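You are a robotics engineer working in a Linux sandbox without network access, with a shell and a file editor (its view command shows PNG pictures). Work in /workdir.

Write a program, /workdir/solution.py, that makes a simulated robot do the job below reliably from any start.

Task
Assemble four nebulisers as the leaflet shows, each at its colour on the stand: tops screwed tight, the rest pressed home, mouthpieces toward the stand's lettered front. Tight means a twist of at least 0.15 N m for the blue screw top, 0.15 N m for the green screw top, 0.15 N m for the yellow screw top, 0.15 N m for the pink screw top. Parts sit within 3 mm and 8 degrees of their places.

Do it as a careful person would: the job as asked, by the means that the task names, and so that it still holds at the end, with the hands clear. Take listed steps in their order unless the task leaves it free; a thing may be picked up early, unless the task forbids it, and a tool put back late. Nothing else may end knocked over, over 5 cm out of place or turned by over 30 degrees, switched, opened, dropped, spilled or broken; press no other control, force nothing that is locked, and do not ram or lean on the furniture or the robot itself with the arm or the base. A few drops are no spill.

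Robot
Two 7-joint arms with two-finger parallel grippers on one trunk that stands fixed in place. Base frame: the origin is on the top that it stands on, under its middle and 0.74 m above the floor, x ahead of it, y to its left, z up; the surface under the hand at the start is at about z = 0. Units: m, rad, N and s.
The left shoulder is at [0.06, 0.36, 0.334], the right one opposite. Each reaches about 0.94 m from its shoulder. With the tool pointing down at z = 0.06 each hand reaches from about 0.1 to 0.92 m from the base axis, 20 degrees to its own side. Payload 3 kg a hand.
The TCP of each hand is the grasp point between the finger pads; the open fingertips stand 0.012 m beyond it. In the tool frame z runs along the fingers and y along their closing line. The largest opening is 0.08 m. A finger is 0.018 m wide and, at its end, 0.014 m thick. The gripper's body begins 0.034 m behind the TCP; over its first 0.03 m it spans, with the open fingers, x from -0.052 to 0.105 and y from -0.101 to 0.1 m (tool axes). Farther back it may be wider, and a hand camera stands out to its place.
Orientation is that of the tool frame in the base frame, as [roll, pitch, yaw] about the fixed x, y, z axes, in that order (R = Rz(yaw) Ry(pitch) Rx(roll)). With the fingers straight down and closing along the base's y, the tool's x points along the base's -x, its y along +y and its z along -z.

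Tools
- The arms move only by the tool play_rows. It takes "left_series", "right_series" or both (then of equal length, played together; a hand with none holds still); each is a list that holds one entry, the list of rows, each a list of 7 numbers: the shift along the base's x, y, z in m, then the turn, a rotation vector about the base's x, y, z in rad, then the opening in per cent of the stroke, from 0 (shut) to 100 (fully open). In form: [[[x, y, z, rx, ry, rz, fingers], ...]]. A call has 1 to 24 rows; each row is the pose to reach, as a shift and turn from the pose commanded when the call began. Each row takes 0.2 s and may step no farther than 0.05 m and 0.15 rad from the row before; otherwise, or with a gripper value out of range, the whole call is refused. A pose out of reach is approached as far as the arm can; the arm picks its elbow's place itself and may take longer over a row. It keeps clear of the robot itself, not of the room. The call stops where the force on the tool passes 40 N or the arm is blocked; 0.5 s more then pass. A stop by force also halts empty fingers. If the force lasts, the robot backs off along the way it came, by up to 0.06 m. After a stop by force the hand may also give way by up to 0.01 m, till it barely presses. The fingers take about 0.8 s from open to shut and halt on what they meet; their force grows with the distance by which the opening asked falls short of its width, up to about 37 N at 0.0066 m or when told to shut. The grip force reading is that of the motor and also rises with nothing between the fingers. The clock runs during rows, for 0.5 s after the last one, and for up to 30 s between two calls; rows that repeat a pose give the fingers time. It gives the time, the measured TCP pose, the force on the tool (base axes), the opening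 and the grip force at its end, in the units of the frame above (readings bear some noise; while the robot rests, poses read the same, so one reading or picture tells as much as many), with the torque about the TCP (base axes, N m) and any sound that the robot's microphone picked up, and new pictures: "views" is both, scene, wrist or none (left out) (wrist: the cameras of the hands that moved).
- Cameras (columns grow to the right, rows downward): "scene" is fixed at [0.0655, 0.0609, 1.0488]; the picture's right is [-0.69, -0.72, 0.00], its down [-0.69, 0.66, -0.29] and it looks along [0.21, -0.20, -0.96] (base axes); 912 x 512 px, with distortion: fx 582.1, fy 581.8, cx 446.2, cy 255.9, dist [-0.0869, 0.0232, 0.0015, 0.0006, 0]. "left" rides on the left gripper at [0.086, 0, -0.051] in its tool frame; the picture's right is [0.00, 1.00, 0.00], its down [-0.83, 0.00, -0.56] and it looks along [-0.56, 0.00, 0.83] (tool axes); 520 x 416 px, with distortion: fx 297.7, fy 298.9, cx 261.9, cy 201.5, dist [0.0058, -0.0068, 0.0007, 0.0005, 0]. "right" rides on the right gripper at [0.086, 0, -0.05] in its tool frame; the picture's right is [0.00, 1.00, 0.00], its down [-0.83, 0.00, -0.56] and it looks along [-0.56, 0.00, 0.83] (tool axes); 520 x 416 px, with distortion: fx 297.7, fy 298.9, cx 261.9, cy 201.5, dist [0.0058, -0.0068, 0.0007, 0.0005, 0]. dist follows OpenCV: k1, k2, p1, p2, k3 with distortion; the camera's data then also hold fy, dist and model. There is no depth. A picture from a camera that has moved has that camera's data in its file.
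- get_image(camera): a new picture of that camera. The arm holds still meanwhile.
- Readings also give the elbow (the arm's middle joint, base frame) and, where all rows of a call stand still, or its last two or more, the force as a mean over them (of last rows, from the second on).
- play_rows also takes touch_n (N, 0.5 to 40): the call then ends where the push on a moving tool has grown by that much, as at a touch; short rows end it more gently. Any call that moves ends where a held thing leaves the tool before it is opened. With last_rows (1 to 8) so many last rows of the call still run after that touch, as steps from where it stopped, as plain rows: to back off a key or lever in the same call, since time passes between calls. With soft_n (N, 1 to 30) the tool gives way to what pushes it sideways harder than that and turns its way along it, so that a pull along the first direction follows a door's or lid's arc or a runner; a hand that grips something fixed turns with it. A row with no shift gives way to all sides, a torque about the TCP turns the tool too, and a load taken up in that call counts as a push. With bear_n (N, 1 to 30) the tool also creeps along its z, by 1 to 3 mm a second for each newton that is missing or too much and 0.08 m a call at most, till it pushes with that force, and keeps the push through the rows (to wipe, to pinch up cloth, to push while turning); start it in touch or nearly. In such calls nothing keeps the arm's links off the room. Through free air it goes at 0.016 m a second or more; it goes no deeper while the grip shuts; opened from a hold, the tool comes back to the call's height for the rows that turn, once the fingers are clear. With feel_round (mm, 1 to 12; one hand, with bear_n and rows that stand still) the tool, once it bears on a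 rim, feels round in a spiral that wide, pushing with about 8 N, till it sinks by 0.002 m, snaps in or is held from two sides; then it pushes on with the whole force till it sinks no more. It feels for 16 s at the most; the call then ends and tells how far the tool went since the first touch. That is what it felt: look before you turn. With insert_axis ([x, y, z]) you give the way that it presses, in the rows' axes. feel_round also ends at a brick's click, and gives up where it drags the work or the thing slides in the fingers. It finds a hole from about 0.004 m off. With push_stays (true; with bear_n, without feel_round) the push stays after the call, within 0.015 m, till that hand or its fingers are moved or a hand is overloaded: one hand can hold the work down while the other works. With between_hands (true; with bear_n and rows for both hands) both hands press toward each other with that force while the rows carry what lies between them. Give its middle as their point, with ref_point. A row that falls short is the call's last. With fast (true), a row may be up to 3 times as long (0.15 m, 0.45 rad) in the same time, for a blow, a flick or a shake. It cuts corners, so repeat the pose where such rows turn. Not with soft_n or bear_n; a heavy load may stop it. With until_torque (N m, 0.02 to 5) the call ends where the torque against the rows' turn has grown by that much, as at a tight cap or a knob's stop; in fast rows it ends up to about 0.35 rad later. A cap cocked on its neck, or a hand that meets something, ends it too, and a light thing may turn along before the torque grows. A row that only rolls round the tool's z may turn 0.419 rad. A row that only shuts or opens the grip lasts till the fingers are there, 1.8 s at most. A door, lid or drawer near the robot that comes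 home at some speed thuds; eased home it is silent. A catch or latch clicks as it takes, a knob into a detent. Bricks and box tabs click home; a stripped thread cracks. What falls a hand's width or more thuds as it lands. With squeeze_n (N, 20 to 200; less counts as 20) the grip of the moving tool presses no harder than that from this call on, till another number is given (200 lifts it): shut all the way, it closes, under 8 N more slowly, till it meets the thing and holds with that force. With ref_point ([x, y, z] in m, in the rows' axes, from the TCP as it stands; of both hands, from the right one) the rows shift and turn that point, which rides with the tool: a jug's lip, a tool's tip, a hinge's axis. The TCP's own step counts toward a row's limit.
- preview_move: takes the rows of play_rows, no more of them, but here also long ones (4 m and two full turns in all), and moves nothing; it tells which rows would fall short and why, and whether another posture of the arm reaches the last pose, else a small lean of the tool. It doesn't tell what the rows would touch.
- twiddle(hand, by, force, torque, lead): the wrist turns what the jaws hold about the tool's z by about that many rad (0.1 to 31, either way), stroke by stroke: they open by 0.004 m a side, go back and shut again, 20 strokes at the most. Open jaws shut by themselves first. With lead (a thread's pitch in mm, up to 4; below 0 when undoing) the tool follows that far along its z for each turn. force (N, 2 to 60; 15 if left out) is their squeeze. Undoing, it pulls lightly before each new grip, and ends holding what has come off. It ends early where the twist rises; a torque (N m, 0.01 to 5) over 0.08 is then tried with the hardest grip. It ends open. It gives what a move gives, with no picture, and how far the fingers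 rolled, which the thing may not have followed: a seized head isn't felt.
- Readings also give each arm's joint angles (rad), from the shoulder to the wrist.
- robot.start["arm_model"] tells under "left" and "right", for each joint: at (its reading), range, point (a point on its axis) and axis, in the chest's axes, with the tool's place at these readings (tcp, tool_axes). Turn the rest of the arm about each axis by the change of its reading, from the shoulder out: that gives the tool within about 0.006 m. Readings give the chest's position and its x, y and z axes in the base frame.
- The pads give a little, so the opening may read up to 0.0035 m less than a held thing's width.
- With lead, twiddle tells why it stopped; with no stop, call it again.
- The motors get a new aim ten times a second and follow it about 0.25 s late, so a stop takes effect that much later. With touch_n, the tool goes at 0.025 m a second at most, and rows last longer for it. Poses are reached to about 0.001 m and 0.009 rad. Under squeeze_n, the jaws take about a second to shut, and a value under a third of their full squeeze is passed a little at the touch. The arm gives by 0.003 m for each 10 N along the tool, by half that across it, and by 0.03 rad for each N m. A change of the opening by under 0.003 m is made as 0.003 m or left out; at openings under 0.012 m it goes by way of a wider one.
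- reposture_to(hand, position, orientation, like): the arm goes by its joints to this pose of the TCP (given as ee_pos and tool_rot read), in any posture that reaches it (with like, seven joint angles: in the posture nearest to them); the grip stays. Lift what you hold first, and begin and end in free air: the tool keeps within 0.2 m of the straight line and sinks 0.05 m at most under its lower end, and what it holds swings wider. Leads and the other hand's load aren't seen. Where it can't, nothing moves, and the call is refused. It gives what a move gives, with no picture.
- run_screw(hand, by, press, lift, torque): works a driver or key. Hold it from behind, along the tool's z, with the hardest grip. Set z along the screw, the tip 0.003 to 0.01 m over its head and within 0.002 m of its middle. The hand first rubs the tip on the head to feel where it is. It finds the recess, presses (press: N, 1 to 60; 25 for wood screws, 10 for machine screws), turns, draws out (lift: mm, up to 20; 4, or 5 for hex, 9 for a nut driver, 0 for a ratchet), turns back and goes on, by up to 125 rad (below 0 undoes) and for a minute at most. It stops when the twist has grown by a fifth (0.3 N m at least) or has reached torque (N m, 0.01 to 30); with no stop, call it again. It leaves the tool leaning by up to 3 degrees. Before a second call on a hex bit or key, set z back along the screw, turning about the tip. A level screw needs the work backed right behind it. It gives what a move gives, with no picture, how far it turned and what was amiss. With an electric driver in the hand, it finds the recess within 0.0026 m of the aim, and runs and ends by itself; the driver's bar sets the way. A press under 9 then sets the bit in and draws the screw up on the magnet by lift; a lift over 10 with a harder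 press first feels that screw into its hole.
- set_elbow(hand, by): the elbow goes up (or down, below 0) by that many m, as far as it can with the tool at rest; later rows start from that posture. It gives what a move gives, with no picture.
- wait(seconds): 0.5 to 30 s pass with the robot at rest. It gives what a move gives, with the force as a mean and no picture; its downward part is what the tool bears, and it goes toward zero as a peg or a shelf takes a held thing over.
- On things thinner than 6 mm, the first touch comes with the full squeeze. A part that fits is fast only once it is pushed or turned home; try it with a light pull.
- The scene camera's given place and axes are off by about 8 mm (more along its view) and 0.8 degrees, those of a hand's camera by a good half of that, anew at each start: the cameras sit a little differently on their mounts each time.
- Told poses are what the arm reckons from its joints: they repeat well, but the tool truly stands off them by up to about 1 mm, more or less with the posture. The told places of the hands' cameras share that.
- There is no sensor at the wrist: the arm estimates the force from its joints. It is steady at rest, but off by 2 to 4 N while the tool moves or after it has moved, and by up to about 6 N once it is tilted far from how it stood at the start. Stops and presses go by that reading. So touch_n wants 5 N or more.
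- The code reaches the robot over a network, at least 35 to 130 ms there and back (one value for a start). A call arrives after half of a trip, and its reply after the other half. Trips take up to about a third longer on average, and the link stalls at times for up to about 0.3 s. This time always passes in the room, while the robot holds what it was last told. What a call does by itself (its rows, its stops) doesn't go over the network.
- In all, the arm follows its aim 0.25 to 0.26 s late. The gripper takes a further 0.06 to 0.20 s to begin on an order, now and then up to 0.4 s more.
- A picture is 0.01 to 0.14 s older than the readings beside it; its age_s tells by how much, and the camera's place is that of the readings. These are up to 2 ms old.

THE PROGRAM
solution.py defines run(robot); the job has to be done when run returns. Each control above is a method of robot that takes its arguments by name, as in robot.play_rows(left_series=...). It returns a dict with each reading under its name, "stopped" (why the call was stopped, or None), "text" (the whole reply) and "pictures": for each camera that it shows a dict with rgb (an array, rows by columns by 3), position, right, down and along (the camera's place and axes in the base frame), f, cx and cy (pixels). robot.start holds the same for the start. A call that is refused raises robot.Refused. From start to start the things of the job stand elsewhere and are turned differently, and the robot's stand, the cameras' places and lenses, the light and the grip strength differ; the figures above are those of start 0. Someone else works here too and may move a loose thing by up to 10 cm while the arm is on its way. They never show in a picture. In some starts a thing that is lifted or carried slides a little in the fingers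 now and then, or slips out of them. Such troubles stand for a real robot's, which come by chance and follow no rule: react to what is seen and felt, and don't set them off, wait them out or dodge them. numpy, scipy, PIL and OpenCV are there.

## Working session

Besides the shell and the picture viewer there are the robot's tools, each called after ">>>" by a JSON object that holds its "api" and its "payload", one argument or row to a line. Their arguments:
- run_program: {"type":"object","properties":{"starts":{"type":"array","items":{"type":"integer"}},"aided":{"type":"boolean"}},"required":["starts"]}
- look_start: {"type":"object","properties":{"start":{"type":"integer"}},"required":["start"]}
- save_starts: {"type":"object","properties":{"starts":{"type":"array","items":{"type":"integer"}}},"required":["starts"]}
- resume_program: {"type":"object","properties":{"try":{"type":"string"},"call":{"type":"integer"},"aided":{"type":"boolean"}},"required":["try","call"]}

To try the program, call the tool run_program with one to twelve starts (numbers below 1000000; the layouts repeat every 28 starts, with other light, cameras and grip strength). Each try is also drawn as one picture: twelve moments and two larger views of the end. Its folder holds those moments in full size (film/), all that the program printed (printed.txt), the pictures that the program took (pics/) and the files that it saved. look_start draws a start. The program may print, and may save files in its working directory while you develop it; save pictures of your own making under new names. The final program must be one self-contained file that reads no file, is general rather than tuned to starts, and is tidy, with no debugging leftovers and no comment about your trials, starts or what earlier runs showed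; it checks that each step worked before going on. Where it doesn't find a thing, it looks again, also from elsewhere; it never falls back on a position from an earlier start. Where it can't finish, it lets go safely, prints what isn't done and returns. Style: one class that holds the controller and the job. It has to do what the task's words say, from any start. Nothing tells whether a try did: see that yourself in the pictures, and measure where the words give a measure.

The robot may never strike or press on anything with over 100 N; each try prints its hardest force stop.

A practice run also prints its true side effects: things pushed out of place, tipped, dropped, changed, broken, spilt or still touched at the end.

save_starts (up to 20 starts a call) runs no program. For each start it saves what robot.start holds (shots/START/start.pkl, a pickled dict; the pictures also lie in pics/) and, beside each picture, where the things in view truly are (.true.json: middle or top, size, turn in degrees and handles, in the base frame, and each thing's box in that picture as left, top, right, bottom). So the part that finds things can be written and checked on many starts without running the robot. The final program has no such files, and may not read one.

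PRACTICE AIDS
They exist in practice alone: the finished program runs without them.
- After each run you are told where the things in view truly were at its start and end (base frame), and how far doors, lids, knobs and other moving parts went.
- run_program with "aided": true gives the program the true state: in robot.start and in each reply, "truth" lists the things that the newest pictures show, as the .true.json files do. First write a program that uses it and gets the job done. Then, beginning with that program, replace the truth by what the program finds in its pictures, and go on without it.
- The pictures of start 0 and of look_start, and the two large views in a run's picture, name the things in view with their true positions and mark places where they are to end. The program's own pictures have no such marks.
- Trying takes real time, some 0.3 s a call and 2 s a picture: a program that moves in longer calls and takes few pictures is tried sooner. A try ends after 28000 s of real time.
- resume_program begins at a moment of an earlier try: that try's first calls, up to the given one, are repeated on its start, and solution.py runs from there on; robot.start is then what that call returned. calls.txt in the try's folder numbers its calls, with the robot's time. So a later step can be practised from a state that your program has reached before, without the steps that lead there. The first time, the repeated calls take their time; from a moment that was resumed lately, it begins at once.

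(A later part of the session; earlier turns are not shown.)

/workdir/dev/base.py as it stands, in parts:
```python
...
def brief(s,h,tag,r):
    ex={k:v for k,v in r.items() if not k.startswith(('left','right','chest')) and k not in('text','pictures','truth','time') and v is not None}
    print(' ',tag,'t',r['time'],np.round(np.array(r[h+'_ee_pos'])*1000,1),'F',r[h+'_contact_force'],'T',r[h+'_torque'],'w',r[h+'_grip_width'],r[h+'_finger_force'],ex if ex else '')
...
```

>>> {"api": "run_program", "payload": {
  "starts": [28,29,30,31,32,33,34,35,36,37,38,39],
  "aided": true
}}

```text
start 28: the program ran to its end; ended at 3077 s after 1713 calls; force stops 0; side effects: none; picture: runs/035_start28/film.png
truly, at the start (base frame, m): nebuliser stand middle [0.236, -0.189, 0.017], turned 159.0 degrees; jet cone middle [0.28, -0.495, 0.023], turned -90.0 degrees; jet cone middle [0.268, 0.23, 0.023], turned -93.0 degrees; jet cone middle [0.355, -0.555, 0.023], turned -90.0 degrees; jet cone middle [0.335, 0.106, 0.023], turned -93.0 degrees; blue nebuliser cup middle [0.339, 0.166, 0.025], turned -93.0 degrees; blue screw top middle [0.414, 0.161, 0.024], turned -93.0 degrees; blue valve chamber middle [0.43, -0.375, 0.024], turned -90.0 degrees; blue mouthpiece middle [0.253, 0.111, 0.03], turned -93.0 degrees; green nebuliser cup middle [0.355, -0.435, 0.025], turned -90.0 degrees; green screw top middle [0.43, -0.495, 0.024], turned -90.0 degrees; green valve chamber middle [0.332, 0.046, 0.024], turned -93.0 degrees; green mouthpiece middle [0.273, -0.375, 0.03], turned -90.0 degrees; yellow nebuliser cup middle [0.41, 0.101, 0.025], turned -93.0 degrees; yellow screw top middle [0.264, 0.17, 0.024], turned -93.0 degrees; yellow valve chamber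 middle [0.355, -0.375, 0.024], turned -90.0 degrees
truly, at the end (base frame, m): nebuliser stand middle [0.235, -0.19, 0.017], turned 159.0 degrees; blue nebuliser cup middle [0.341, -0.232, 0.043], turned -36.0 degrees; blue screw top middle [0.341, -0.232, 0.072], turned 167.0 degrees; blue valve chamber middle [0.341, -0.232, 0.097], turned -96.0 degrees; blue mouthpiece middle [0.344, -0.225, 0.13], turned 159.0 degrees; green nebuliser cup middle [0.27, -0.205, 0.043], turned 131.0 degrees; green screw top middle [0.27, -0.205, 0.072], turned -150.0 degrees; green valve chamber middle [0.27, -0.205, 0.097], turned 141.0 degrees; green mouthpiece middle [0.272, -0.198, 0.13], turned 159.0 degrees; yellow nebuliser cup middle [0.199, -0.178, 0.043], turned 58.0 degrees; yellow screw top middle [0.199, -0.178, 0.072], turned 150.0 degrees; yellow valve chamber middle [0.199, -0.178, 0.097], turned -66.0 degrees; yellow infant mask middle [0.199, -0.178, 0.127], turned -36.0 degrees; pink nebuliser cup middle [0.128, -0.151, 0.043], turned 142.0 degrees; pink screw top middle [0.128, -0.151, 0.072], turned -50.0 degrees; pink valve chamber middle [0.128, -0.151, 0.097], turned 157.0 degrees
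158 blue cup: a part slipped out of the fingers
391 green cup: a part slipped out of the fingers
650 pink cup: a part slipped out of the fingers
796 blue cone: a part slipped out of the fingers
1059 green cone: a part slipped out of the fingers
1188 yellow cone: a part slipped out of the fingers
1502 pink cone: a part slipped out of the fingers
1977 blue top: a part is not where it was

start 29: the program ran to its end; ended at 2425 s after 1318 calls; force stops 0; side effects: none; picture: runs/035_start29/film.png
truly, at the start (base frame, m): nebuliser stand middle [0.277, 0.06, 0.017], turned -88.0 degrees; jet cone middle [0.28, 0.455, 0.023], turned -90.0 degrees; jet cone middle [0.355, -0.355, 0.023], turned -90.0 degrees; jet cone middle [0.355, 0.335, 0.023], turned -90.0 degrees; blue nebuliser cup middle [0.355, 0.395, 0.025], turned -90.0 degrees; blue screw top middle [0.43, 0.395, 0.024], turned -90.0 degrees; blue valve chamber middle [0.43, -0.175, 0.024], turned -90.0 degrees; blue mouthpiece middle [0.273, 0.335, 0.03], turned -90.0 degrees; green nebuliser cup middle [0.355, -0.235, 0.025], turned -90.0 degrees; green screw top middle [0.43, -0.295, 0.024], turned -90.0 degrees; green valve chamber middle [0.355, 0.275, 0.024], turned -90.0 degrees; green mouthpiece middle [0.268, -0.174, 0.017], turned 43.0 degrees; yellow nebuliser cup middle [0.43, 0.335, 0.025], turned -90.0 degrees; yellow screw top middle [0.28, 0.395, 0.024], turned -90.0 degrees; yellow valve chamber middle [0.355, -0.175, 0.024], turned -90.0 degrees; yellow infant mask middle [0.43, -0.355, 0.027], turned -90.0 degrees
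truly, at the end (base frame, m): nebuliser stand middle [0.277, 0.06, 0.017], turned -88.0 degrees; jet cone middle [0.193, -0.297, 0.019], turned -142.0 degrees; jet cone middle [0.28, 0.455, 0.023], turned -90.0 degrees; jet cone middle [0.355, -0.355, 0.023], turned -90.0 degrees; blue nebuliser cup middle [0.274, 0.174, 0.043], turned -148.0 degrees; blue screw top middle [0.474, 0.565, 0.02], turned 165.0 degrees; blue valve chamber middle [0.43, -0.175, 0.024], turned -90.0 degrees; blue mouthpiece middle [0.273, 0.335, 0.03], turned -90.0 degrees; green nebuliser cup middle [0.277, 0.098, 0.043], turned -148.0 degrees; green screw top middle [0.43, -0.295, 0.024], turned -90.0 degrees; green valve chamber middle [0.355, 0.275, 0.024], turned -90.0 degrees; green mouthpiece middle [0.33, 0.557, 0.026], turned -5.0 degrees; yellow nebuliser cup middle [0.281, 0.022, 0.043], turned 42.0 degrees; yellow screw top middle [0.28, 0.395, 0.024], turned -90.0 degrees; yellow valve chamber middle [0.355, -0.175, 0.024], turned -90.0 degrees; yellow infant mask middle [0.43, -0.355, 0.027], turned -90.0 degrees
345 green cup: a part slipped out of the fingers
503 yellow cup: a part slipped out of the fingers
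641 yellow cup: a part is not where it was
888 pink cup: a part slipped out of the fingers
1076 pink cup: the arm was stopped on its way
1187 pink cup: the part is out of reach
1309 pink cup: the part is out of reach
1431 pink cup: the part is out of reach
1688 pink cup: the part is out of reach
1817 pink cup: the part is out of reach
1918 pink cup: the part is out of reach
2051 pink cup: the part is out of reach
2163 pink cup: the part is out of reach
2396 pink cup: the part is out of reach
2416 not done: pink cup, blue cone, green cone, yellow cone, pink cone, blue top, green top, yellow top, pink top, blue valve, green valve, yellow valve, pink valve, blue mouthpiece, green mouthpiece, yellow mask, pink mask

start 30: the program ran to its end; ended at 3687 s after 1905 calls; force stops 0; side effects: none; picture: runs/035_start30/film.png
truly, at the start (base frame, m): nebuliser stand middle [0.227, 0.099, 0.017], turned 7.0 degrees; jet cone middle [0.28, -0.295, 0.023], turned -90.0 degrees; jet cone middle [0.274, 0.421, 0.023], turned -98.0 degrees; jet cone middle [0.355, -0.355, 0.023], turned -90.0 degrees; jet cone middle [0.332, 0.292, 0.023], turned -98.0 degrees; blue nebuliser cup middle [0.34, 0.351, 0.025], turned -98.0 degrees; blue screw top middle [0.414, 0.341, 0.024], turned -98.0 degrees; blue valve chamber middle [0.43, -0.175, 0.024], turned -90.0 degrees; blue mouthpiece middle [0.25, 0.303, 0.03], turned -98.0 degrees; green nebuliser cup middle [0.355, -0.235, 0.025], turned -90.0 degrees; green screw top middle [0.43, -0.295, 0.024], turned -90.0 degrees; green valve chamber middle [0.324, 0.233, 0.024], turned -98.0 degrees; green mouthpiece middle [0.273, -0.175, 0.03], turned -90.0 degrees; yellow nebuliser cup middle [0.406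, 0.282, 0.025], turned -98.0 degrees; yellow screw top middle [0.266, 0.362, 0.024], turned -98.0 degrees; yellow valve chamber middle [0.355, -0.175, 0.024], turned -90.0 degrees
truly, at the end (base frame, m): nebuliser stand middle [0.223, 0.098, 0.017], turned 8.0 degrees; jet cone middle [0.28, -0.295, 0.023], turned -90.0 degrees; jet cone middle [0.355, -0.355, 0.023], turned -90.0 degrees; blue screw top middle [0.11, 0.084, 0.072], turned 12.0 degrees; blue valve chamber middle [0.11, 0.084, 0.097], turned 69.0 degrees; blue mouthpiece middle [0.383, 0.253, 0.017], turned -139.0 degrees; green nebuliser cup middle [0.355, -0.235, 0.025], turned -90.0 degrees; green screw top middle [0.43, -0.295, 0.024], turned -90.0 degrees; green valve chamber middle [0.305, -0.038, 0.02], turned 154.0 degrees; green mouthpiece middle [0.273, -0.175, 0.03], turned -90.0 degrees; yellow nebuliser cup middle [0.407, 0.282, 0.025], turned -98.0 degrees; yellow screw top middle [0.266, 0.362, 0.024], turned -98.0 degrees; yellow valve chamber middle [0.473, 0.541, 0.02], turned -45.0 degrees; yellow infant mask middle [0.43, -0.355, 0.027], turned -90.0 degrees; pink nebuliser cup middle [0.28, -0.355, 0.025], turned -90.0 degrees; pink screw top middle [0.28, -0.235, 0.024], turned -90.0 degrees
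257 blue top: a part slipped out of the fingers
723 blue valve: a part is not where it was
820 blue valve: a part slipped out of the fingers
1103 blue valve: the part is not to be seen
1427 blue valve: the part is not to be seen
1746 blue valve: the part is not to be seen
2050 blue valve: the part is not to be seen
2359 blue valve: the part is not to be seen
2652 blue valve: the part is not to be seen
2949 blue valve: the part is not to be seen
3237 blue valve: the part is not to be seen
3525 blue mouthpiece: a part slipped out of the fingers

start 31: the program ran to its end; ended at 1649 s after 875 calls; force stops 0; side effects: none; picture: runs/035_start31/film.png
truly, at the start (base frame, m): nebuliser stand middle [0.283, -0.102, 0.017], turned 3.0 degrees; jet cone middle [0.26, 0.334, 0.023], turned -88.0 degrees; jet cone middle [0.355, -0.455, 0.023], turned -90.0 degrees; jet cone middle [0.338, 0.216, 0.023], turned -88.0 degrees; blue nebuliser cup middle [0.337, 0.276, 0.025], turned -88.0 degrees; blue screw top middle [0.412, 0.278, 0.024], turned -88.0 degrees; blue valve chamber middle [0.43, -0.275, 0.024], turned -90.0 degrees; blue mouthpiece middle [0.256, 0.214, 0.03], turned -88.0 degrees; green nebuliser cup middle [0.355, -0.335, 0.025], turned -90.0 degrees; green screw top middle [0.43, -0.395, 0.024], turned -90.0 degrees; green valve chamber middle [0.34, 0.156, 0.024], turned -88.0 degrees; green mouthpiece middle [0.273, -0.275, 0.03], turned -90.0 degrees; yellow nebuliser cup middle [0.413, 0.218, 0.025], turned -88.0 degrees; yellow screw top middle [0.262, 0.274, 0.024], turned -88.0 degrees; yellow valve chamber middle [0.355, -0.275, 0.024], turned -90.0 degrees; yellow infant mask middle [0.43, -0.455, 0.027], turned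 -90.0 degrees
truly, at the end (base frame, m): nebuliser stand middle [0.283, -0.102, 0.017], turned 3.0 degrees; jet cone middle [0.26, 0.334, 0.023], turned -88.0 degrees; jet cone middle [0.355, -0.455, 0.023], turned -90.0 degrees; jet cone middle [0.397, -0.094, 0.059], turned -121.0 degrees; blue nebuliser cup middle [0.337, 0.276, 0.025], turned -88.0 degrees; blue screw top middle [0.412, 0.278, 0.024], turned -88.0 degrees; blue valve chamber middle [0.43, -0.275, 0.024], turned -90.0 degrees; blue mouthpiece middle [0.256, 0.214, 0.03], turned -88.0 degrees; green nebuliser cup middle [0.355, -0.335, 0.025], turned -90.0 degrees; green screw top middle [0.43, -0.395, 0.024], turned -90.0 degrees; green valve chamber middle [0.209, 0.036, 0.02], turned 31.0 degrees; green mouthpiece middle [0.273, -0.275, 0.03], turned -90.0 degrees; yellow nebuliser cup middle [0.413, 0.218, 0.025], turned -88.0 degrees; yellow screw top middle [0.355, 0.061, 0.02], turned -58.0 degrees; yellow valve chamber middle [0.355, -0.275, 0.024], turned -90.0 degrees; yellow infant mask middle [0.43, -0.455, 0.027], turned -90.0 degrees
255 pink top: a part slipped out of the fingers
468 pink valve: a part slipped out of the fingers
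641 pink valve: the part is out of reach
718 pink valve: the part is out of reach
811 pink valve: the part is out of reach
906 pink valve: the part is out of reach
1000 pink valve: the part is out of reach
1101 pink valve: the part is out of reach
1204 pink valve: the part is out of reach
1309 pink valve: the part is out of reach
1413 pink valve: the part is out of reach
1517 pink valve: the part is out of reach
1621 pink valve: the part is out of reach
1643 not done: pink valve, pink mask, green cup, green cone, green top, green valve, green mouthpiece, blue cup, blue cone, blue top, blue valve, blue mouthpiece, yellow cup, yellow cone, yellow top, yellow valve, yellow mask

start 32: the program ran to its end; ended at 3291 s after 2177 calls; force stops 1, the hardest at 50 N; side effects: none; picture: runs/035_start32/film.png
truly, at the start (base frame, m): nebuliser stand middle [0.264, 0.05, 0.017], turned 28.0 degrees; jet cone middle [0.252, 0.421, 0.023], turned -90.0 degrees; jet cone middle [0.355, -0.355, 0.023], turned -90.0 degrees; jet cone middle [0.328, 0.301, 0.023], turned -90.0 degrees; blue nebuliser cup middle [0.327, 0.361, 0.025], turned -90.0 degrees; blue screw top middle [0.402, 0.361, 0.024], turned -90.0 degrees; blue valve chamber middle [0.43, -0.175, 0.024], turned -90.0 degrees; blue mouthpiece middle [0.245, 0.301, 0.03], turned -90.0 degrees; green nebuliser cup middle [0.355, -0.235, 0.025], turned -90.0 degrees; green screw top middle [0.43, -0.295, 0.024], turned -90.0 degrees; green valve chamber middle [0.328, 0.241, 0.024], turned -90.0 degrees; green mouthpiece middle [0.273, -0.175, 0.03], turned -90.0 degrees; yellow nebuliser cup middle [0.403, 0.301, 0.025], turned -90.0 degrees; yellow screw top middle [0.252, 0.361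, 0.024], turned -90.0 degrees; yellow valve chamber middle [0.355, -0.175, 0.024], turned -90.0 degrees; yellow infant mask middle [0.43, -0.355, 0.027], turned -90.0 degrees
truly, at the end (base frame, m): nebuliser stand middle [0.263, 0.051, 0.017], turned 27.0 degrees; jet cone middle [0.252, 0.421, 0.023], turned -90.0 degrees; jet cone middle [0.355, -0.355, 0.023], turned -90.0 degrees; jet cone middle [0.295, 0.071, 0.059], turned -152.0 degrees; blue nebuliser cup middle [0.161, 0.0, 0.043], turned -142.0 degrees; blue screw top middle [0.161, 0.0, 0.072], turned -159.0 degrees; blue valve chamber middle [0.161, 0.0, 0.097], turned -167.0 degrees; blue mouthpiece middle [0.164, -0.006, 0.13], turned 29.0 degrees; green nebuliser cup middle [0.355, -0.235, 0.025], turned -90.0 degrees; green screw top middle [0.43, -0.295, 0.024], turned -90.0 degrees; green valve chamber middle [0.328, 0.241, 0.024], turned -90.0 degrees; green mouthpiece middle [0.272, -0.175, 0.03], turned -90.0 degrees; yellow nebuliser cup middle [0.296, 0.07, 0.043], turned -121.0 degrees; yellow screw top middle [0.163, 0.316, 0.018], turned 18.0 degrees; yellow valve chamber middle [0.355, -0.175, 0.024], turned -90.0 degrees; yellow infant mask middle [0.43, -0.355, 0.027], turned -90.0 degrees
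257 blue top: a part slipped out of the fingers
480 blue valve: a part slipped out of the fingers
615 blue mouthpiece: a part slipped out of the fingers
756 blue mouthpiece: a part is not where it was
953 blue mouthpiece: a part slipped out of the fingers
1203 blue mouthpiece: a part is not where it was
1370 blue mouthpiece: a part is not where it was
1511 blue mouthpiece: a part is not where it was
1847 yellow top: a part slipped out of the fingers
1954 yellow top: the part is out of reach
2068 yellow top: the part is out of reach
2178 yellow top: the part is out of reach
2285 yellow top: the part is out of reach
2392 yellow top: the part is out of reach
3284 not done: yellow top, yellow valve, yellow mask, green cup, green cone, green top, green valve, green mouthpiece, pink cup, pink cone, pink top, pink valve, pink mask

start 33: the program ran to its end; ended at 1674 s after 915 calls; force stops 0; side effects: none; picture: runs/035_start33/film.png
truly, at the start (base frame, m): nebuliser stand middle [0.275, -0.047, 0.017], turned -96.0 degrees; jet cone middle [0.224, -0.49, 0.019], turned -21.0 degrees; jet cone middle [0.26, 0.36, 0.023], turned -87.0 degrees; jet cone middle [0.355, -0.455, 0.023], turned -90.0 degrees; jet cone middle [0.341, 0.244, 0.023], turned -87.0 degrees; blue nebuliser cup middle [0.338, 0.303, 0.025], turned -87.0 degrees; blue screw top middle [0.413, 0.307, 0.024], turned -87.0 degrees; blue valve chamber middle [0.43, -0.275, 0.024], turned -90.0 degrees; blue mouthpiece middle [0.259, 0.239, 0.03], turned -87.0 degrees; green nebuliser cup middle [0.355, -0.335, 0.025], turned -90.0 degrees; green screw top middle [0.43, -0.395, 0.024], turned -90.0 degrees; green valve chamber middle [0.344, 0.184, 0.024], turned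 -87.0 degrees; green mouthpiece middle [0.273, -0.275, 0.03], turned -90.0 degrees; yellow nebuliser cup middle [0.416, 0.247, 0.025], turned -87.0 degrees; yellow screw top middle [0.263, 0.3, 0.024], turned -87.0 degrees; yellow valve chamber middle [0.355, -0.275, 0.024], turned -90.0 degrees
truly, at the end (base frame, m): nebuliser stand middle [0.274, -0.048, 0.017], turned -96.0 degrees; jet cone middle [0.224, -0.49, 0.019], turned -21.0 degrees; jet cone middle [0.26, 0.36, 0.023], turned -87.0 degrees; jet cone middle [0.264, -0.161, 0.059], turned -108.0 degrees; jet cone middle [0.162, 0.036, 0.019], turned -13.0 degrees; blue nebuliser cup middle [0.338, 0.303, 0.025], turned -87.0 degrees; blue screw top middle [0.413, 0.307, 0.024], turned -87.0 degrees; blue valve chamber middle [0.43, -0.275, 0.024], turned -90.0 degrees; blue mouthpiece middle [0.258, 0.24, 0.03], turned -85.0 degrees; green nebuliser cup middle [0.355, -0.335, 0.025], turned -90.0 degrees; green screw top middle [0.43, -0.395, 0.024], turned -90.0 degrees; green valve chamber middle [0.401, 0.036, 0.02], turned -85.0 degrees; green mouthpiece middle [0.398, -0.132, 0.026], turned -91.0 degrees; yellow nebuliser cup middle [0.416, 0.247, 0.025], turned -87.0 degrees; yellow screw top middle [0.186, 0.132, 0.02], turned -42.0 degrees; yellow valve chamber middle [0.355, -0.275, 0.024], turned -90.0 degrees
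298 pink top: a part slipped out of the fingers
520 pink valve: a part slipped out of the fingers
733 pink valve: the part is out of reach
860 pink valve: the part is out of reach
944 pink valve: the part is out of reach
1034 pink valve: the part is out of reach
1131 pink valve: the part is out of reach
1230 pink valve: the part is out of reach
1331 pink valve: the part is out of reach
1432 pink valve: the part is out of reach
1536 pink valve: the part is out of reach
1640 pink valve: the part is out of reach
1662 not done: pink valve, pink mask, green cup, green cone, green top, green valve, green mouthpiece, blue cup, blue cone, blue top, blue valve, blue mouthpiece, yellow cup, yellow cone, yellow top, yellow valve, yellow mask

start 34: the program ran to its end; ended at 2352 s after 1266 calls; force stops 0; side effects: none; picture: runs/035_start34/film.png
truly, at the start (base frame, m): nebuliser stand middle [0.275, -0.047, 0.017], turned 22.0 degrees; jet cone middle [0.191, -0.432, 0.019], turned 157.0 degrees; jet cone middle [0.256, 0.367, 0.023], turned -93.0 degrees; jet cone middle [0.355, -0.455, 0.023], turned -90.0 degrees; jet cone middle [0.326, 0.244, 0.023], turned -93.0 degrees; blue nebuliser cup middle [0.328, 0.303, 0.025], turned -93.0 degrees; blue screw top middle [0.403, 0.3, 0.024], turned -93.0 degrees; blue valve chamber middle [0.43, -0.275, 0.024], turned -90.0 degrees; blue mouthpiece middle [0.243, 0.247, 0.03], turned -93.0 degrees; green nebuliser cup middle [0.355, -0.335, 0.025], turned -90.0 degrees; green screw top middle [0.43, -0.395, 0.024], turned -90.0 degrees; green valve chamber middle [0.323, 0.184, 0.024], turned -93.0 degrees; green mouthpiece middle [0.273, -0.275, 0.03], turned -90.0 degrees; yellow nebuliser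 cup middle [0.4, 0.24, 0.025], turned -93.0 degrees; yellow screw top middle [0.253, 0.307, 0.024], turned -93.0 degrees; yellow valve chamber middle [0.355, -0.275, 0.024], turned -90.0 degrees
truly, at the end (base frame, m): nebuliser stand middle [0.274, -0.051, 0.017], turned 21.0 degrees; jet cone middle [0.191, -0.432, 0.019], turned 157.0 degrees; jet cone middle [0.256, 0.367, 0.023], turned -93.0 degrees; jet cone middle [0.355, -0.455, 0.023], turned -90.0 degrees; blue nebuliser cup middle [0.328, 0.303, 0.025], turned -93.0 degrees; blue screw top middle [0.403, 0.3, 0.024], turned -93.0 degrees; blue valve chamber middle [0.43, -0.275, 0.024], turned -90.0 degrees; blue mouthpiece middle [0.244, 0.248, 0.03], turned -93.0 degrees; green nebuliser cup middle [0.355, -0.335, 0.025], turned -90.0 degrees; green screw top middle [0.43, -0.395, 0.024], turned -90.0 degrees; green valve chamber middle [0.323, 0.184, 0.024], turned -93.0 degrees; green mouthpiece middle [0.273, -0.275, 0.03], turned -90.0 degrees; yellow nebuliser cup middle [0.4, 0.24, 0.025], turned -93.0 degrees; yellow screw top middle [0.253, 0.307, 0.024], turned -93.0 degrees; yellow valve chamber middle [0.355, -0.275, 0.024], turned -90.0 degrees; yellow infant mask middle [0.43, -0.455, 0.027], turned -90.0 degrees
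242 pink top: a part slipped out of the fingers
601 pink valve: a part slipped out of the fingers
743 pink valve: the fingers missed the part
882 pink valve: a part is not where it was
1031 pink valve: the fingers missed the part
1295 pink valve: a part is not where it was
1448 pink valve: the fingers missed the part
1614 pink valve: the fingers missed the part
1770 pink valve: the fingers missed the part
1922 pink valve: a part is not where it was
2077 pink valve: the fingers missed the part
2224 pink valve: the fingers missed the part
2341 pink valve: a part is not where it was
2343 not done: pink valve, pink mask, green cup, green cone, green top, green valve, green mouthpiece, blue cup, blue cone, blue top, blue valve, blue mouthpiece, yellow cup, yellow cone, yellow top, yellow valve, yellow mask

start 35: the program ran to its end; ended at 3946 s after 2258 calls; force stops 0; side effects: none; picture: runs/035_start35/film.png
truly, at the start (base frame, m): nebuliser stand middle [0.275, -0.05, 0.017], turned -90.0 degrees; jet cone middle [0.114, -0.463, 0.019], turned -170.0 degrees; jet cone middle [0.355, -0.455, 0.023], turned -90.0 degrees; jet cone middle [0.342, 0.252, 0.023], turned -88.0 degrees; blue nebuliser cup middle [0.34, 0.312, 0.025], turned -88.0 degrees; blue screw top middle [0.415, 0.315, 0.024], turned -88.0 degrees; blue valve chamber middle [0.43, -0.275, 0.024], turned -90.0 degrees; green nebuliser cup middle [0.355, -0.335, 0.025], turned -90.0 degrees; green screw top middle [0.43, -0.395, 0.024], turned -90.0 degrees; green valve chamber middle [0.344, 0.192, 0.024], turned -88.0 degrees; green mouthpiece middle [0.273, -0.275, 0.03], turned -90.0 degrees; yellow nebuliser cup middle [0.417, 0.255, 0.025], turned -88.0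 degrees; yellow valve chamber middle [0.355, -0.275, 0.024], turned -90.0 degrees; yellow infant mask middle [0.43, -0.455, 0.027], turned -90.0 degrees; pink nebuliser cup middle [0.194, -0.393, 0.021], turned 123.0 degrees; pink screw top middle [0.28, -0.335, 0.024], turned -90.0 degrees
truly, at the end (base frame, m): nebuliser stand middle [0.275, -0.05, 0.017], turned -90.0 degrees; jet cone middle [0.277, -0.088, 0.059], turned 167.0 degrees; jet cone middle [0.278, 0.064, 0.059], turned -152.0 degrees; jet cone middle [0.277, -0.012, 0.059], turned 179.0 degrees; jet cone middle [0.47, 0.008, 0.009], turned -11.0 degrees; blue nebuliser cup middle [0.277, 0.064, 0.043], turned -96.0 degrees; blue valve chamber middle [0.43, -0.275, 0.024], turned -90.0 degrees; blue mouthpiece middle [0.259, 0.249, 0.03], turned -88.0 degrees; green nebuliser cup middle [0.277, -0.012, 0.043], turned 119.0 degrees; green screw top middle [0.436, -0.397, 0.024], turned -89.0 degrees; green valve chamber middle [0.344, 0.191, 0.024], turned -88.0 degrees; green mouthpiece middle [0.157, -0.033, 0.026], turned -120.0 degrees; yellow nebuliser cup middle [0.277, -0.088, 0.043], turned -179.0 degrees; yellow screw top middle [0.254, 0.309, 0.024], turned -89.0 degrees; yellow valve chamber middle [0.355, -0.275, 0.024], turned -90.0 degrees; yellow infant mask middle [0.43, -0.455, 0.027], turned -90.0 degrees
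188 blue cup: a part slipped out of the fingers
404 green cup: a part slipped out of the fingers
615 green cup: a part is not where it was
826 pink cup: a part slipped out of the fingers
1039 blue cone: a part slipped out of the fingers
1339 green cone: a part slipped out of the fingers
1572 yellow cone: a part slipped out of the fingers
1782 yellow cone: the part is out of reach
1896 yellow cone: the part is out of reach
2032 yellow cone: the part is out of reach
2183 yellow cone: the part is out of reach
2299 yellow cone: the part is out of reach
2537 pink cone: the part is out of reach
2803 pink cone: the part is out of reach
2924 pink cone: the part is out of reach
3028 pink cone: the part is out of reach
3152 pink cone: the part is out of reach
3369 pink cone: the part is out of reach
3485 pink cone: the part is out of reach
3602 pink cone: the part is out of reach
3711 pink cone: the part is out of reach
3834 pink cone: the part is out of reach

start 36: the program ran to its end; ended at 3014 s after 1742 calls; force stops 0; side effects: neb end pink on the floor; picture: runs/035_start36/film.png
truly, at the start (base frame, m): nebuliser stand middle [0.272, 0.051, 0.017], turned -94.0 degrees; jet cone middle [0.249, -0.352, 0.023], turned -45.0 degrees; jet cone middle [0.28, 0.455, 0.023], turned -90.0 degrees; jet cone middle [0.355, -0.355, 0.023], turned -90.0 degrees; jet cone middle [0.355, 0.335, 0.023], turned -90.0 degrees; blue nebuliser cup middle [0.355, 0.395, 0.025], turned -90.0 degrees; blue screw top middle [0.43, 0.395, 0.024], turned -90.0 degrees; blue valve chamber middle [0.43, -0.175, 0.024], turned -90.0 degrees; blue mouthpiece middle [0.273, 0.335, 0.03], turned -90.0 degrees; green nebuliser cup middle [0.355, -0.235, 0.025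], turned -90.0 degrees; green screw top middle [0.43, -0.295, 0.024], turned -90.0 degrees; green valve chamber middle [0.355, 0.275, 0.024], turned -90.0 degrees; green mouthpiece middle [0.296, -0.16, 0.017], turned 90.0 degrees; yellow nebuliser cup middle [0.43, 0.335, 0.025], turned -90.0 degrees; yellow screw top middle [0.28, 0.395, 0.024], turned -90.0 degrees; yellow valve chamber middle [0.355, -0.175, 0.024], turned -90.0 degrees
truly, at the end (base frame, m): nebuliser stand middle [0.272, 0.052, 0.017], turned -94.0 degrees; jet cone middle [0.278, 0.452, 0.023], turned -92.0 degrees; jet cone middle [0.355, -0.355, 0.023], turned -90.0 degrees; jet cone middle [0.355, 0.335, 0.023], turned -90.0 degrees; blue nebuliser cup middle [0.354, 0.394, 0.025], turned -91.0 degrees; blue screw top middle [0.43, 0.394, 0.024], turned -90.0 degrees; blue valve chamber middle [0.43, -0.175, 0.024], turned -90.0 degrees; blue mouthpiece middle [0.157, 0.06, 0.026], turned -90.0 degrees; green nebuliser cup middle [0.355, -0.235, 0.025], turned -90.0 degrees; green screw top middle [0.43, -0.295, 0.024], turned -90.0 degrees; green valve chamber middle [0.286, 0.3, 0.024], turned -90.0 degrees; green mouthpiece middle [0.371, -0.441, 0.026], turned -121.0 degrees; yellow nebuliser cup middle [0.43, 0.335, 0.025], turned -90.0 degrees; yellow screw top middle [0.28, 0.395, 0.024], turned -90.0 degrees; yellow valve chamber middle [0.355, -0.175, 0.024], turned -90.0 degrees; yellow infant mask middle [0.43, -0.355, 0.027], turned -90.0 degrees
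365 pink top: a part slipped out of the fingers
482 pink top: there is nowhere to put the part
718 pink valve: a part slipped out of the fingers
1096 pink mask: a part slipped out of the fingers
1259 pink mask: a part slipped out of the fingers
1420 pink mask: the part is not to be seen
1609 pink mask: the part is not to be seen
1832 pink mask: the part is not to be seen
2003 pink mask: the part is not to be seen
2193 pink mask: the part is not to be seen
2423 pink mask: the part is not to be seen
2637 pink mask: the part is not to be seen
2805 pink mask: the part is not to be seen
2985 pink mask: the part is not to be seen
3007 not done: pink mask, green cup, green cone, green top, green valve, green mouthpiece, blue cup, blue cone, blue top, blue valve, blue mouthpiece, yellow cup, yellow cone, yellow top, yellow valve, yellow mask

start 37: the program ran to its end; ended at 3701 s after 3080 calls; force stops 0; side effects: none; picture: runs/035_start37/film.png
truly, at the start (base frame, m): nebuliser stand middle [0.284, 0.038, 0.017], turned 172.0 degrees; jet cone middle [0.249, -0.311, 0.023], turned -40.0 degrees; jet cone middle [0.25, 0.415, 0.023], turned -83.0 degrees; jet cone middle [0.355, -0.355, 0.023], turned -90.0 degrees; jet cone middle [0.339, 0.305, 0.023], turned -83.0 degrees; blue nebuliser cup middle [0.332, 0.365, 0.025], turned -83.0 degrees; blue screw top middle [0.407, 0.374, 0.024], turned -83.0 degrees; blue valve chamber middle [0.43, -0.175, 0.024], turned -90.0 degrees; blue mouthpiece middle [0.258, 0.295, 0.03], turned -83.0 degrees; green nebuliser cup middle [0.355, -0.235, 0.025], turned -90.0 degrees; green screw top middle [0.43, -0.295, 0.024], turned -90.0 degrees; green valve chamber middle [0.347, 0.246, 0.024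], turned -83.0 degrees; green mouthpiece middle [0.273, -0.175, 0.03], turned -90.0 degrees; yellow nebuliser cup middle [0.414, 0.314, 0.025], turned -83.0 degrees; yellow screw top middle [0.258, 0.356, 0.024], turned -83.0 degrees; yellow valve chamber middle [0.355, -0.175, 0.024], turned -90.0 degrees
truly, at the end (base frame, m): nebuliser stand middle [0.284, 0.038, 0.017], turned 172.0 degrees; jet cone middle [0.245, -0.302, 0.012], turned 164.0 degrees; jet cone middle [0.353, 0.543, 0.009], turned -112.0 degrees; jet cone middle [0.397, 0.02, 0.059], turned -38.0 degrees; jet cone middle [0.322, 0.031, 0.059], turned -102.0 degrees; blue nebuliser cup middle [0.397, 0.02, 0.043], turned -155.0 degrees; blue screw top middle [0.408, 0.372, 0.024], turned -83.0 degrees; blue valve chamber middle [0.428, -0.176, 0.024], turned -89.0 degrees; blue mouthpiece middle [0.239, -0.057, 0.026], turned 120.0 degrees; green nebuliser cup middle [0.322, 0.031, 0.043], turned 79.0 degrees; green screw top middle [0.428, -0.296, 0.024], turned -90.0 degrees; green valve chamber middle [0.348, 0.243, 0.024], turned -83.0 degrees; green mouthpiece middle [0.271, -0.176, 0.03], turned -90.0 degrees; yellow nebuliser cup middle [0.246, 0.041, 0.043], turned -1.0 degrees; yellow screw top middle [0.402, -0.085, 0.02], turned -74.0 degrees; yellow valve chamber middle [0.353, -0.176, 0.024], turned -90.0 degrees
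157 blue cup: a part slipped out of the fingers
354 green cup: a part slipped out of the fingers
562 yellow cup: a part slipped out of the fingers
936 blue cone: a part slipped out of the fingers
1165 green cone: a part slipped out of the fingers
1714 green cone: a part slipped out of the fingers
3689 not done: yellow cone, pink cone, blue top, green top, yellow top, pink top, blue valve, green valve, yellow valve, pink valve, blue mouthpiece, green mouthpiece, yellow mask, pink mask

start 38: the program ran to its end; ended at 3840 s after 2119 calls; force stops 0; side effects: none; picture: runs/035_start38/film.png
truly, at the start (base frame, m): nebuliser stand middle [0.282, 0.053, 0.017], turned -89.0 degrees; jet cone middle [0.178, -0.317, 0.019], turned -8.0 degrees; jet cone middle [0.262, 0.449, 0.023], turned -88.0 degrees; jet cone middle [0.355, -0.355, 0.023], turned -90.0 degrees; jet cone middle [0.341, 0.331, 0.023], turned -88.0 degrees; blue nebuliser cup middle [0.339, 0.391, 0.025], turned -88.0 degrees; blue screw top middle [0.414, 0.393, 0.024], turned -88.0 degrees; blue valve chamber middle [0.43, -0.175, 0.024], turned -90.0 degrees; blue mouthpiece middle [0.259, 0.328, 0.03], turned -88.0 degrees; green nebuliser cup middle [0.355, -0.235, 0.025], turned -90.0 degrees; green screw top middle [0.43, -0.295, 0.024], turned -90.0 degrees; green valve chamber middle [0.343, 0.271, 0.024], turned -88.0 degrees; green mouthpiece middle [0.265, -0.157, 0.017], turned -75.0 degrees; yellow nebuliser cup middle [0.416, 0.333, 0.025], turned -88.0 degrees; yellow screw top middle [0.264, 0.389, 0.024], turned -88.0 degrees; yellow valve chamber middle [0.355, -0.175, 0.024], turned -90.0 degrees
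truly, at the end (base frame, m): nebuliser stand middle [0.218, 0.033, 0.017], turned -87.0 degrees; blue valve chamber middle [0.43, -0.175, 0.024], turned -90.0 degrees; blue mouthpiece middle [0.259, 0.328, 0.03], turned -88.0 degrees; green nebuliser cup middle [0.218, 0.071, 0.043], turned 140.0 degrees; green screw top middle [0.218, 0.071, 0.072], turned 145.0 degrees; green mouthpiece middle [0.341, 0.155, 0.013], turned 23.0 degrees; yellow nebuliser cup middle [0.222, -0.005, 0.043], turned 43.0 degrees; yellow screw top middle [0.222, -0.005, 0.072], turned -158.0 degrees; yellow valve chamber middle [0.355, -0.175, 0.024], turned -90.0 degrees; yellow infant mask middle [0.43, -0.355, 0.027], turned -90.0 degrees; pink nebuliser cup middle [0.227, -0.081, 0.043], turned -74.0 degrees; pink screw top middle [0.227, -0.081, 0.072], turned 152.0 degrees; rinsed parts tray middle [0.355, -0.265, 0.007], turned -90.0 degrees; teal pyjama top middle [0.14, -0.564, 0.031], its own corners (two of the hem, then the upper outer ends) [[0.07, -0.567, 0.002], [0.131, -0.566, 0.002], [0.17, -0.661, 0.001], [0.083, -0.484, 0.005]], the middle of its top edge [0.224, -0.563, 0.003], 19% lying open; nebuliser leaflet middle [0.58, 0.05, 0.133], turned -90.0 degrees
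218 blue cup: a part is not where it was
413 blue cup: a part is not where it was
550 blue cup: a part is not where it was
696 blue cup: a part slipped out of the fingers
986 yellow cup: a part slipped out of the fingers
1142 yellow cup: a part is not where it was
1363 pink cup: a part slipped out of the fingers
1683 blue cone: a part slipped out of the fingers
1962 green cone: a part slipped out of the fingers
2277 yellow cone: a part slipped out of the fingers
2468 yellow cone: a part is not where it was
2782 pink cone: the arm was stopped on its way
3015 pink cone: a part slipped out of the fingers

start 39: the program ran to its end; ended at 3858 s after 2298 calls; force stops 1, the hardest at 40 N; side effects: neb end yellow on the floor; picture: runs/035_start39/film.png
truly, at the start (base frame, m): nebuliser stand middle [0.277, 0.05, 0.017], turned -163.0 degrees; jet cone middle [0.176, -0.43, 0.019], turned 31.0 degrees; jet cone middle [0.252, 0.385, 0.023], turned -86.0 degrees; jet cone middle [0.348, -0.407, 0.023], turned -90.0 degrees; jet cone middle [0.336, 0.271, 0.023], turned -86.0 degrees; blue nebuliser cup middle [0.331, 0.331, 0.025], turned -86.0 degrees; blue screw top middle [0.406, 0.336, 0.024], turned -86.0 degrees; blue valve chamber middle [0.421, -0.227, 0.024], turned -90.0 degrees; blue mouthpiece middle [0.253, 0.265, 0.03], turned -86.0 degrees; green nebuliser cup middle [0.347, -0.287, 0.025], turned -90.0 degrees; green screw top middle [0.422, -0.347, 0.024], turned -90.0 degrees; green valve chamber middle [0.34, 0.211, 0.024], turned -86.0 degrees; green mouthpiece middle [0.264, -0.228, 0.03], turned -90.0 degrees; yellow nebuliser cup middle [0.41, 0.277, 0.025], turned -86.0 degrees; yellow screw top middle [0.256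, 0.326, 0.024], turned -86.0 degrees; yellow valve chamber middle [0.346, -0.227, 0.024], turned -90.0 degrees
truly, at the end (base frame, m): nebuliser stand middle [0.277, 0.05, 0.017], turned -163.0 degrees; jet cone middle [0.348, -0.407, 0.023], turned -90.0 degrees; blue nebuliser cup middle [0.386, 0.081, 0.043], turned -141.0 degrees; blue screw top middle [0.386, 0.081, 0.072], turned 46.0 degrees; blue valve chamber middle [0.386, 0.081, 0.097], turned -137.0 degrees; blue mouthpiece middle [0.384, 0.088, 0.13], turned -163.0 degrees; green nebuliser cup middle [0.347, -0.287, 0.025], turned -90.0 degrees; green screw top middle [0.422, -0.347, 0.024], turned -90.0 degrees; green valve chamber middle [0.34, 0.211, 0.024], turned -86.0 degrees; green mouthpiece middle [0.264, -0.228, 0.03], turned -89.0 degrees; yellow nebuliser cup middle [0.241, 0.037, 0.043], turned -158.0 degrees; yellow screw top middle [0.241, 0.037, 0.072], turned -161.0 degrees; yellow valve chamber middle [0.241, 0.037, 0.097], turned 103.0 degrees; pink nebuliser cup middle [0.273, -0.408, 0.025], turned -90.0 degrees; pink screw top middle [0.356, -0.108, 0.02], turned -120.0 degrees; pink valve chamber middle [0.265, 0.206, 0.024], turned -86.0 degrees
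232 blue top: a part slipped out of the fingers
347 blue top: there is nowhere to put the part
705 blue valve: a part slipped out of the fingers
916 blue mouthpiece: a part slipped out of the fingers
1059 blue mouthpiece: a part is not where it was
1171 blue mouthpiece: a part is not where it was
1408 blue mouthpiece: a part slipped out of the fingers
1734 yellow top: a part slipped out of the fingers
1954 yellow valve: a part slipped out of the fingers
2248 yellow mask: a part slipped out of the fingers
2367 yellow mask: a part is not where it was
2519 yellow mask: the part is not to be seen
2688 yellow mask: the part is not to be seen
2862 yellow mask: the part is not to be seen
3028 yellow mask: the part is not to be seen
3198 yellow mask: the part is not to be seen
3363 yellow mask: the part is not to be seen
3527 yellow mask: the part is not to be seen
3691 yellow mask: the part is not to be seen
```

```bash
cd /workdir && ls runs | tail -14 && for s in 28 29 30 31 32 33 34 35 36 37 38 39; do echo -n "$s: "; ls runs/035_start$s | tr '\n' ' ' | cut -c1-150; echo; done; du -sh runs; df -h /workdir | tail -1
```

```text
034_start48
034_start51
035_start28
035_start29
035_start30
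035_start31
035_start32
035_start33
035_start34
035_start35
035_start36
035_start37
035_start38
035_start39
28: calls.txt film film.png held.pkl log00.pkl log01.pkl log02.pkl log03.pkl log04.pkl log05.pkl log06.pkl log07.pkl log08.pkl pics printed.txt solution.p

29: calls.txt film film.png held.pkl log00.pkl log01.pkl log02.pkl log03.pkl log04.pkl log05.pkl log06.pkl log07.pkl pics printed.txt solution.py states.p

30: calls.txt film film.png held.pkl log00.pkl log01.pkl log02.pkl log03.pkl log04.pkl log05.pkl log06.pkl log07.pkl log08.pkl log09.pkl log10.pkl log11.p

31: calls.txt film film.png held.pkl log00.pkl log01.pkl log02.pkl log03.pkl log04.pkl log05.pkl pics printed.txt solution.py states.pkl trace.txt 

32: calls.txt film film.png held.pkl log00.pkl log01.pkl log02.pkl log03.pkl log04.pkl log05.pkl log06.pkl log07.pkl pics printed.txt solution.py states.p

33: calls.txt film film.png held.pkl log00.pkl log01.pkl log02.pkl log03.pkl log04.pkl log05.pkl pics printed.txt solution.py states.pkl trace.txt 

34: calls.txt film film.png held.pkl log00.pkl log01.pkl log02.pkl log03.pkl log04.pkl log05.pkl log06.pkl log07.pkl pics printed.txt solution.py states.p

35: calls.txt film film.png held.pkl log00.pkl log01.pkl log02.pkl log03.pkl log04.pkl log05.pkl log06.pkl log07.pkl log08.pkl log09.pkl log10.pkl log11.p

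36: calls.txt film film.png held.pkl log00.pkl log01.pkl log02.pkl log03.pkl log04.pkl log05.pkl log06.pkl log07.pkl log08.pkl log09.pkl log10.pkl pics pr

37: calls.txt film film.png held.pkl log00.pkl log01.pkl log02.pkl log03.pkl log04.pkl log05.pkl log06.pkl pics printed.txt solution.py states.pkl trace.t

38: calls.txt film film.png held.pkl log00.pkl log01.pkl log02.pkl log03.pkl log04.pkl log05.pkl log06.pkl log07.pkl log08.pkl log09.pkl log10.pkl log11.p

39: calls.txt film film.png held.pkl log00.pkl log01.pkl log02.pkl log03.pkl log04.pkl log05.pkl log06.pkl log07.pkl log08.pkl log09.pkl log10.pkl log11.p

8.1G	runs
/dev/vda        252G  9.7G   72G  12% /
```

```bash
cd /workdir && cat > dev/brief.sh <<'E'
#!/bin/bash
# usage: brief.sh RUN FROM TO
awk -v a=$2 -v b=$3 '$1>=a && $1<=b' /workdir/runs/$1/trace.txt | grep -v "sight_stand\|set_down None\|other posture\|prepare True\|prepare False\|twiddle" | sed -E 's/stock cpu ([0-9]+) None stand.*missing (\[[^]]*\]).*( [a-z]{4}:[0-9.]+\([0-9]+\))?/stock cpu \1 missing \2/; s/ +/ /g; s/\{.stopped.: .stopped in row [0-9]+ \([a-z]+ hand\): ([a-z ]+).*/\1/' | cut -c1-${4:-200}
E
chmod +x dev/brief.sh; grep -h "best_way\|DROP\|!!\|   way " runs/035_start29/trace.txt | sed -E 's/ +/ /g' | cut -c1-190 | head -50
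```

```text
 98 159.2 way green mouthpiece(89) left lean 0.00 cost 2.6+1.0 take [ 260.3 -162.3 26. ] put [339. 561.9 23. ] lean 0.00 tilt 90 tabl
 125 220.6 way green mouthpiece(89) left lean 0.90 cost 2.7+6.9 take [323.2 576.4 26.8] put [341.3 564. 18.8] lean -0.51 tilt 9 tabl
 150 277.6 best_way way blue cup(0) left lean 0.00 cost 2.2+1.4 take [355.6 393.9 33. ] put [274.6 172.5 52.5] lean 0.00 tilt 0 seat 
 180 316.1 best_way way green cup(0) right lean 0.00 cost 0.8+0.8 take [ 354.8 -234.1 33. ] put [276.9 98.7 52.1] lean 0.00 tilt 0 seat 
 197 341.1 DROP green cup [ 350.2 -248.4 79.5] tilt 37.2 yaw -5.3 sc 0.93/544
 200 345.4 !! green cup: a part slipped out of the fingers
 250 421.9 best_way way green cup(0) right lean 0.00 cost 1.4+0.8 take [ 348. -250.6 33. ] put [277.2 97.9 52.8] lean 0.00 tilt 0 seat 
 280 473.7 best_way way yellow cup(0) left lean 0.00 cost 0.4+0.4 take [430.1 333.8 33. ] put [280.8 23.1 52.8] lean 0.00 tilt 0 seat 
 297 498.8 DROP yellow cup [430.1 333.6 96.6] tilt 45.7 yaw 4.9 sc 0.98/258
 300 503.1 !! yellow cup: a part slipped out of the fingers
 349 576.6 best_way way white cone(0) left lean 0.25 cost 3.6+0.8 take [342.1 325. 41. ] put [162. -12. 38.] lean 0.25 tilt 0 tabl 
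 372 624.7 best_way way yellow cup(90) left lean -0.25 cost 2.3+6.3 take [358.7 347.2 29.9] put [400.2 -15.1 31.6] lean 1.01 tilt 18 tabl cpu 5
 381 641.6 !! yellow cup: a part is not where it was
 431 717.9 best_way way blue top(0) left lean 0.00 cost 0.5+0.3 take [430.1 395.1 40. ] put [474. 564. 37.] lean -0.00 tilt 0 tabl 
 458 769.6 best_way way yellow cup(89) left lean -0.40 cost 5.2+3.9 take [383.8 371.1 33.6] put [397.2 51.7 29.9] lean 0.98 tilt 10 tabl cpu 9
 484 818.4 best_way way yellow cup(0) left lean 0.00 cost 0.7+0.6 take [402.4 59.8 30.2] put [281. 22.6 52.3] lean -0.00 tilt 0 seat 
 516 860.6 best_way way pink cup(0) left lean 0.00 cost 3.3+1.0 take [ 259.6 -299.2 33. ] put [283.4 -53. 51.2] lean 0.00 tilt 0 seat 
 535 884.5 DROP pink cup [ 267.1 -272.3 86.8] tilt 42.5 yaw -8.0 sc 0.94/335
 538 888.8 !! pink cup: a part slipped out of the fingers
 587 961.7 best_way way pink cup(88) right lean 0.90 cost 5.7+3.0 take [ 296. -369.4 30.8] put [398.7 -41.6 29.4] lean -0.47 tilt 10 tabl cpu 5
 610 1004.2 best_way way pink cup(95) right lean 0.90 cost 8.3+4.9 take [ 297. -369.1 31.7] put [399.8 -40.8 31. ] lean -0.45 tilt 18 tabl cpu 7
 620 1018.9 best_way way pink cup(95) right lean -0.25 cost 5.3+9.8 take [ 296.9 -369.1 34.8] put [ 186. -126.2 33.8] lean 0.97 tilt 26 tabl cpu 16
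 634 1055.5 best_way way pink cup(91) right lean 0.90 cost 12.2+3.2 take [ 296.4 -369. 33. ] put [398.7 -41.7 29.1] lean -0.51 tilt 10 tabl cpu 18
 637 1076.0 !! pink cup: the arm was stopped on its way
 700 1187.1 best_way None cpu 4
 700 1187.1 !! pink cup: the part is out of reach
 760 1309.3 best_way None cpu 3
 760 1309.3 !! pink cup: the part is out of reach
 820 1431.2 best_way None cpu 4
 820 1431.2 !! pink cup: the part is out of reach
 946 1688.1 best_way None cpu 3
 946 1688.1 !! pink cup: the part is out of reach
1007 1817.1 best_way None cpu 3
1007 1817.1 !! pink cup: the part is out of reach
1059 1918.9 best_way None cpu 3
1059 1918.9 !! pink cup: the part is out of reach
1133 2051.5 best_way None cpu 3
1133 2051.5 !! pink cup: the part is out of reach
1186 2163.3 best_way None cpu 3
1186 2163.3 !! pink cup: the part is out of reach
1305 2396.5 best_way None 
1305 2396.5 !! pink cup: the part is out of reach
1306 2416.5 !! not done: pink cup, blue cone, green cone, yellow cone, pink cone, blue top, green top, yellow top, pink top, blue valve, green valve, yellow valve, pink valve, blue mouthpiec
```

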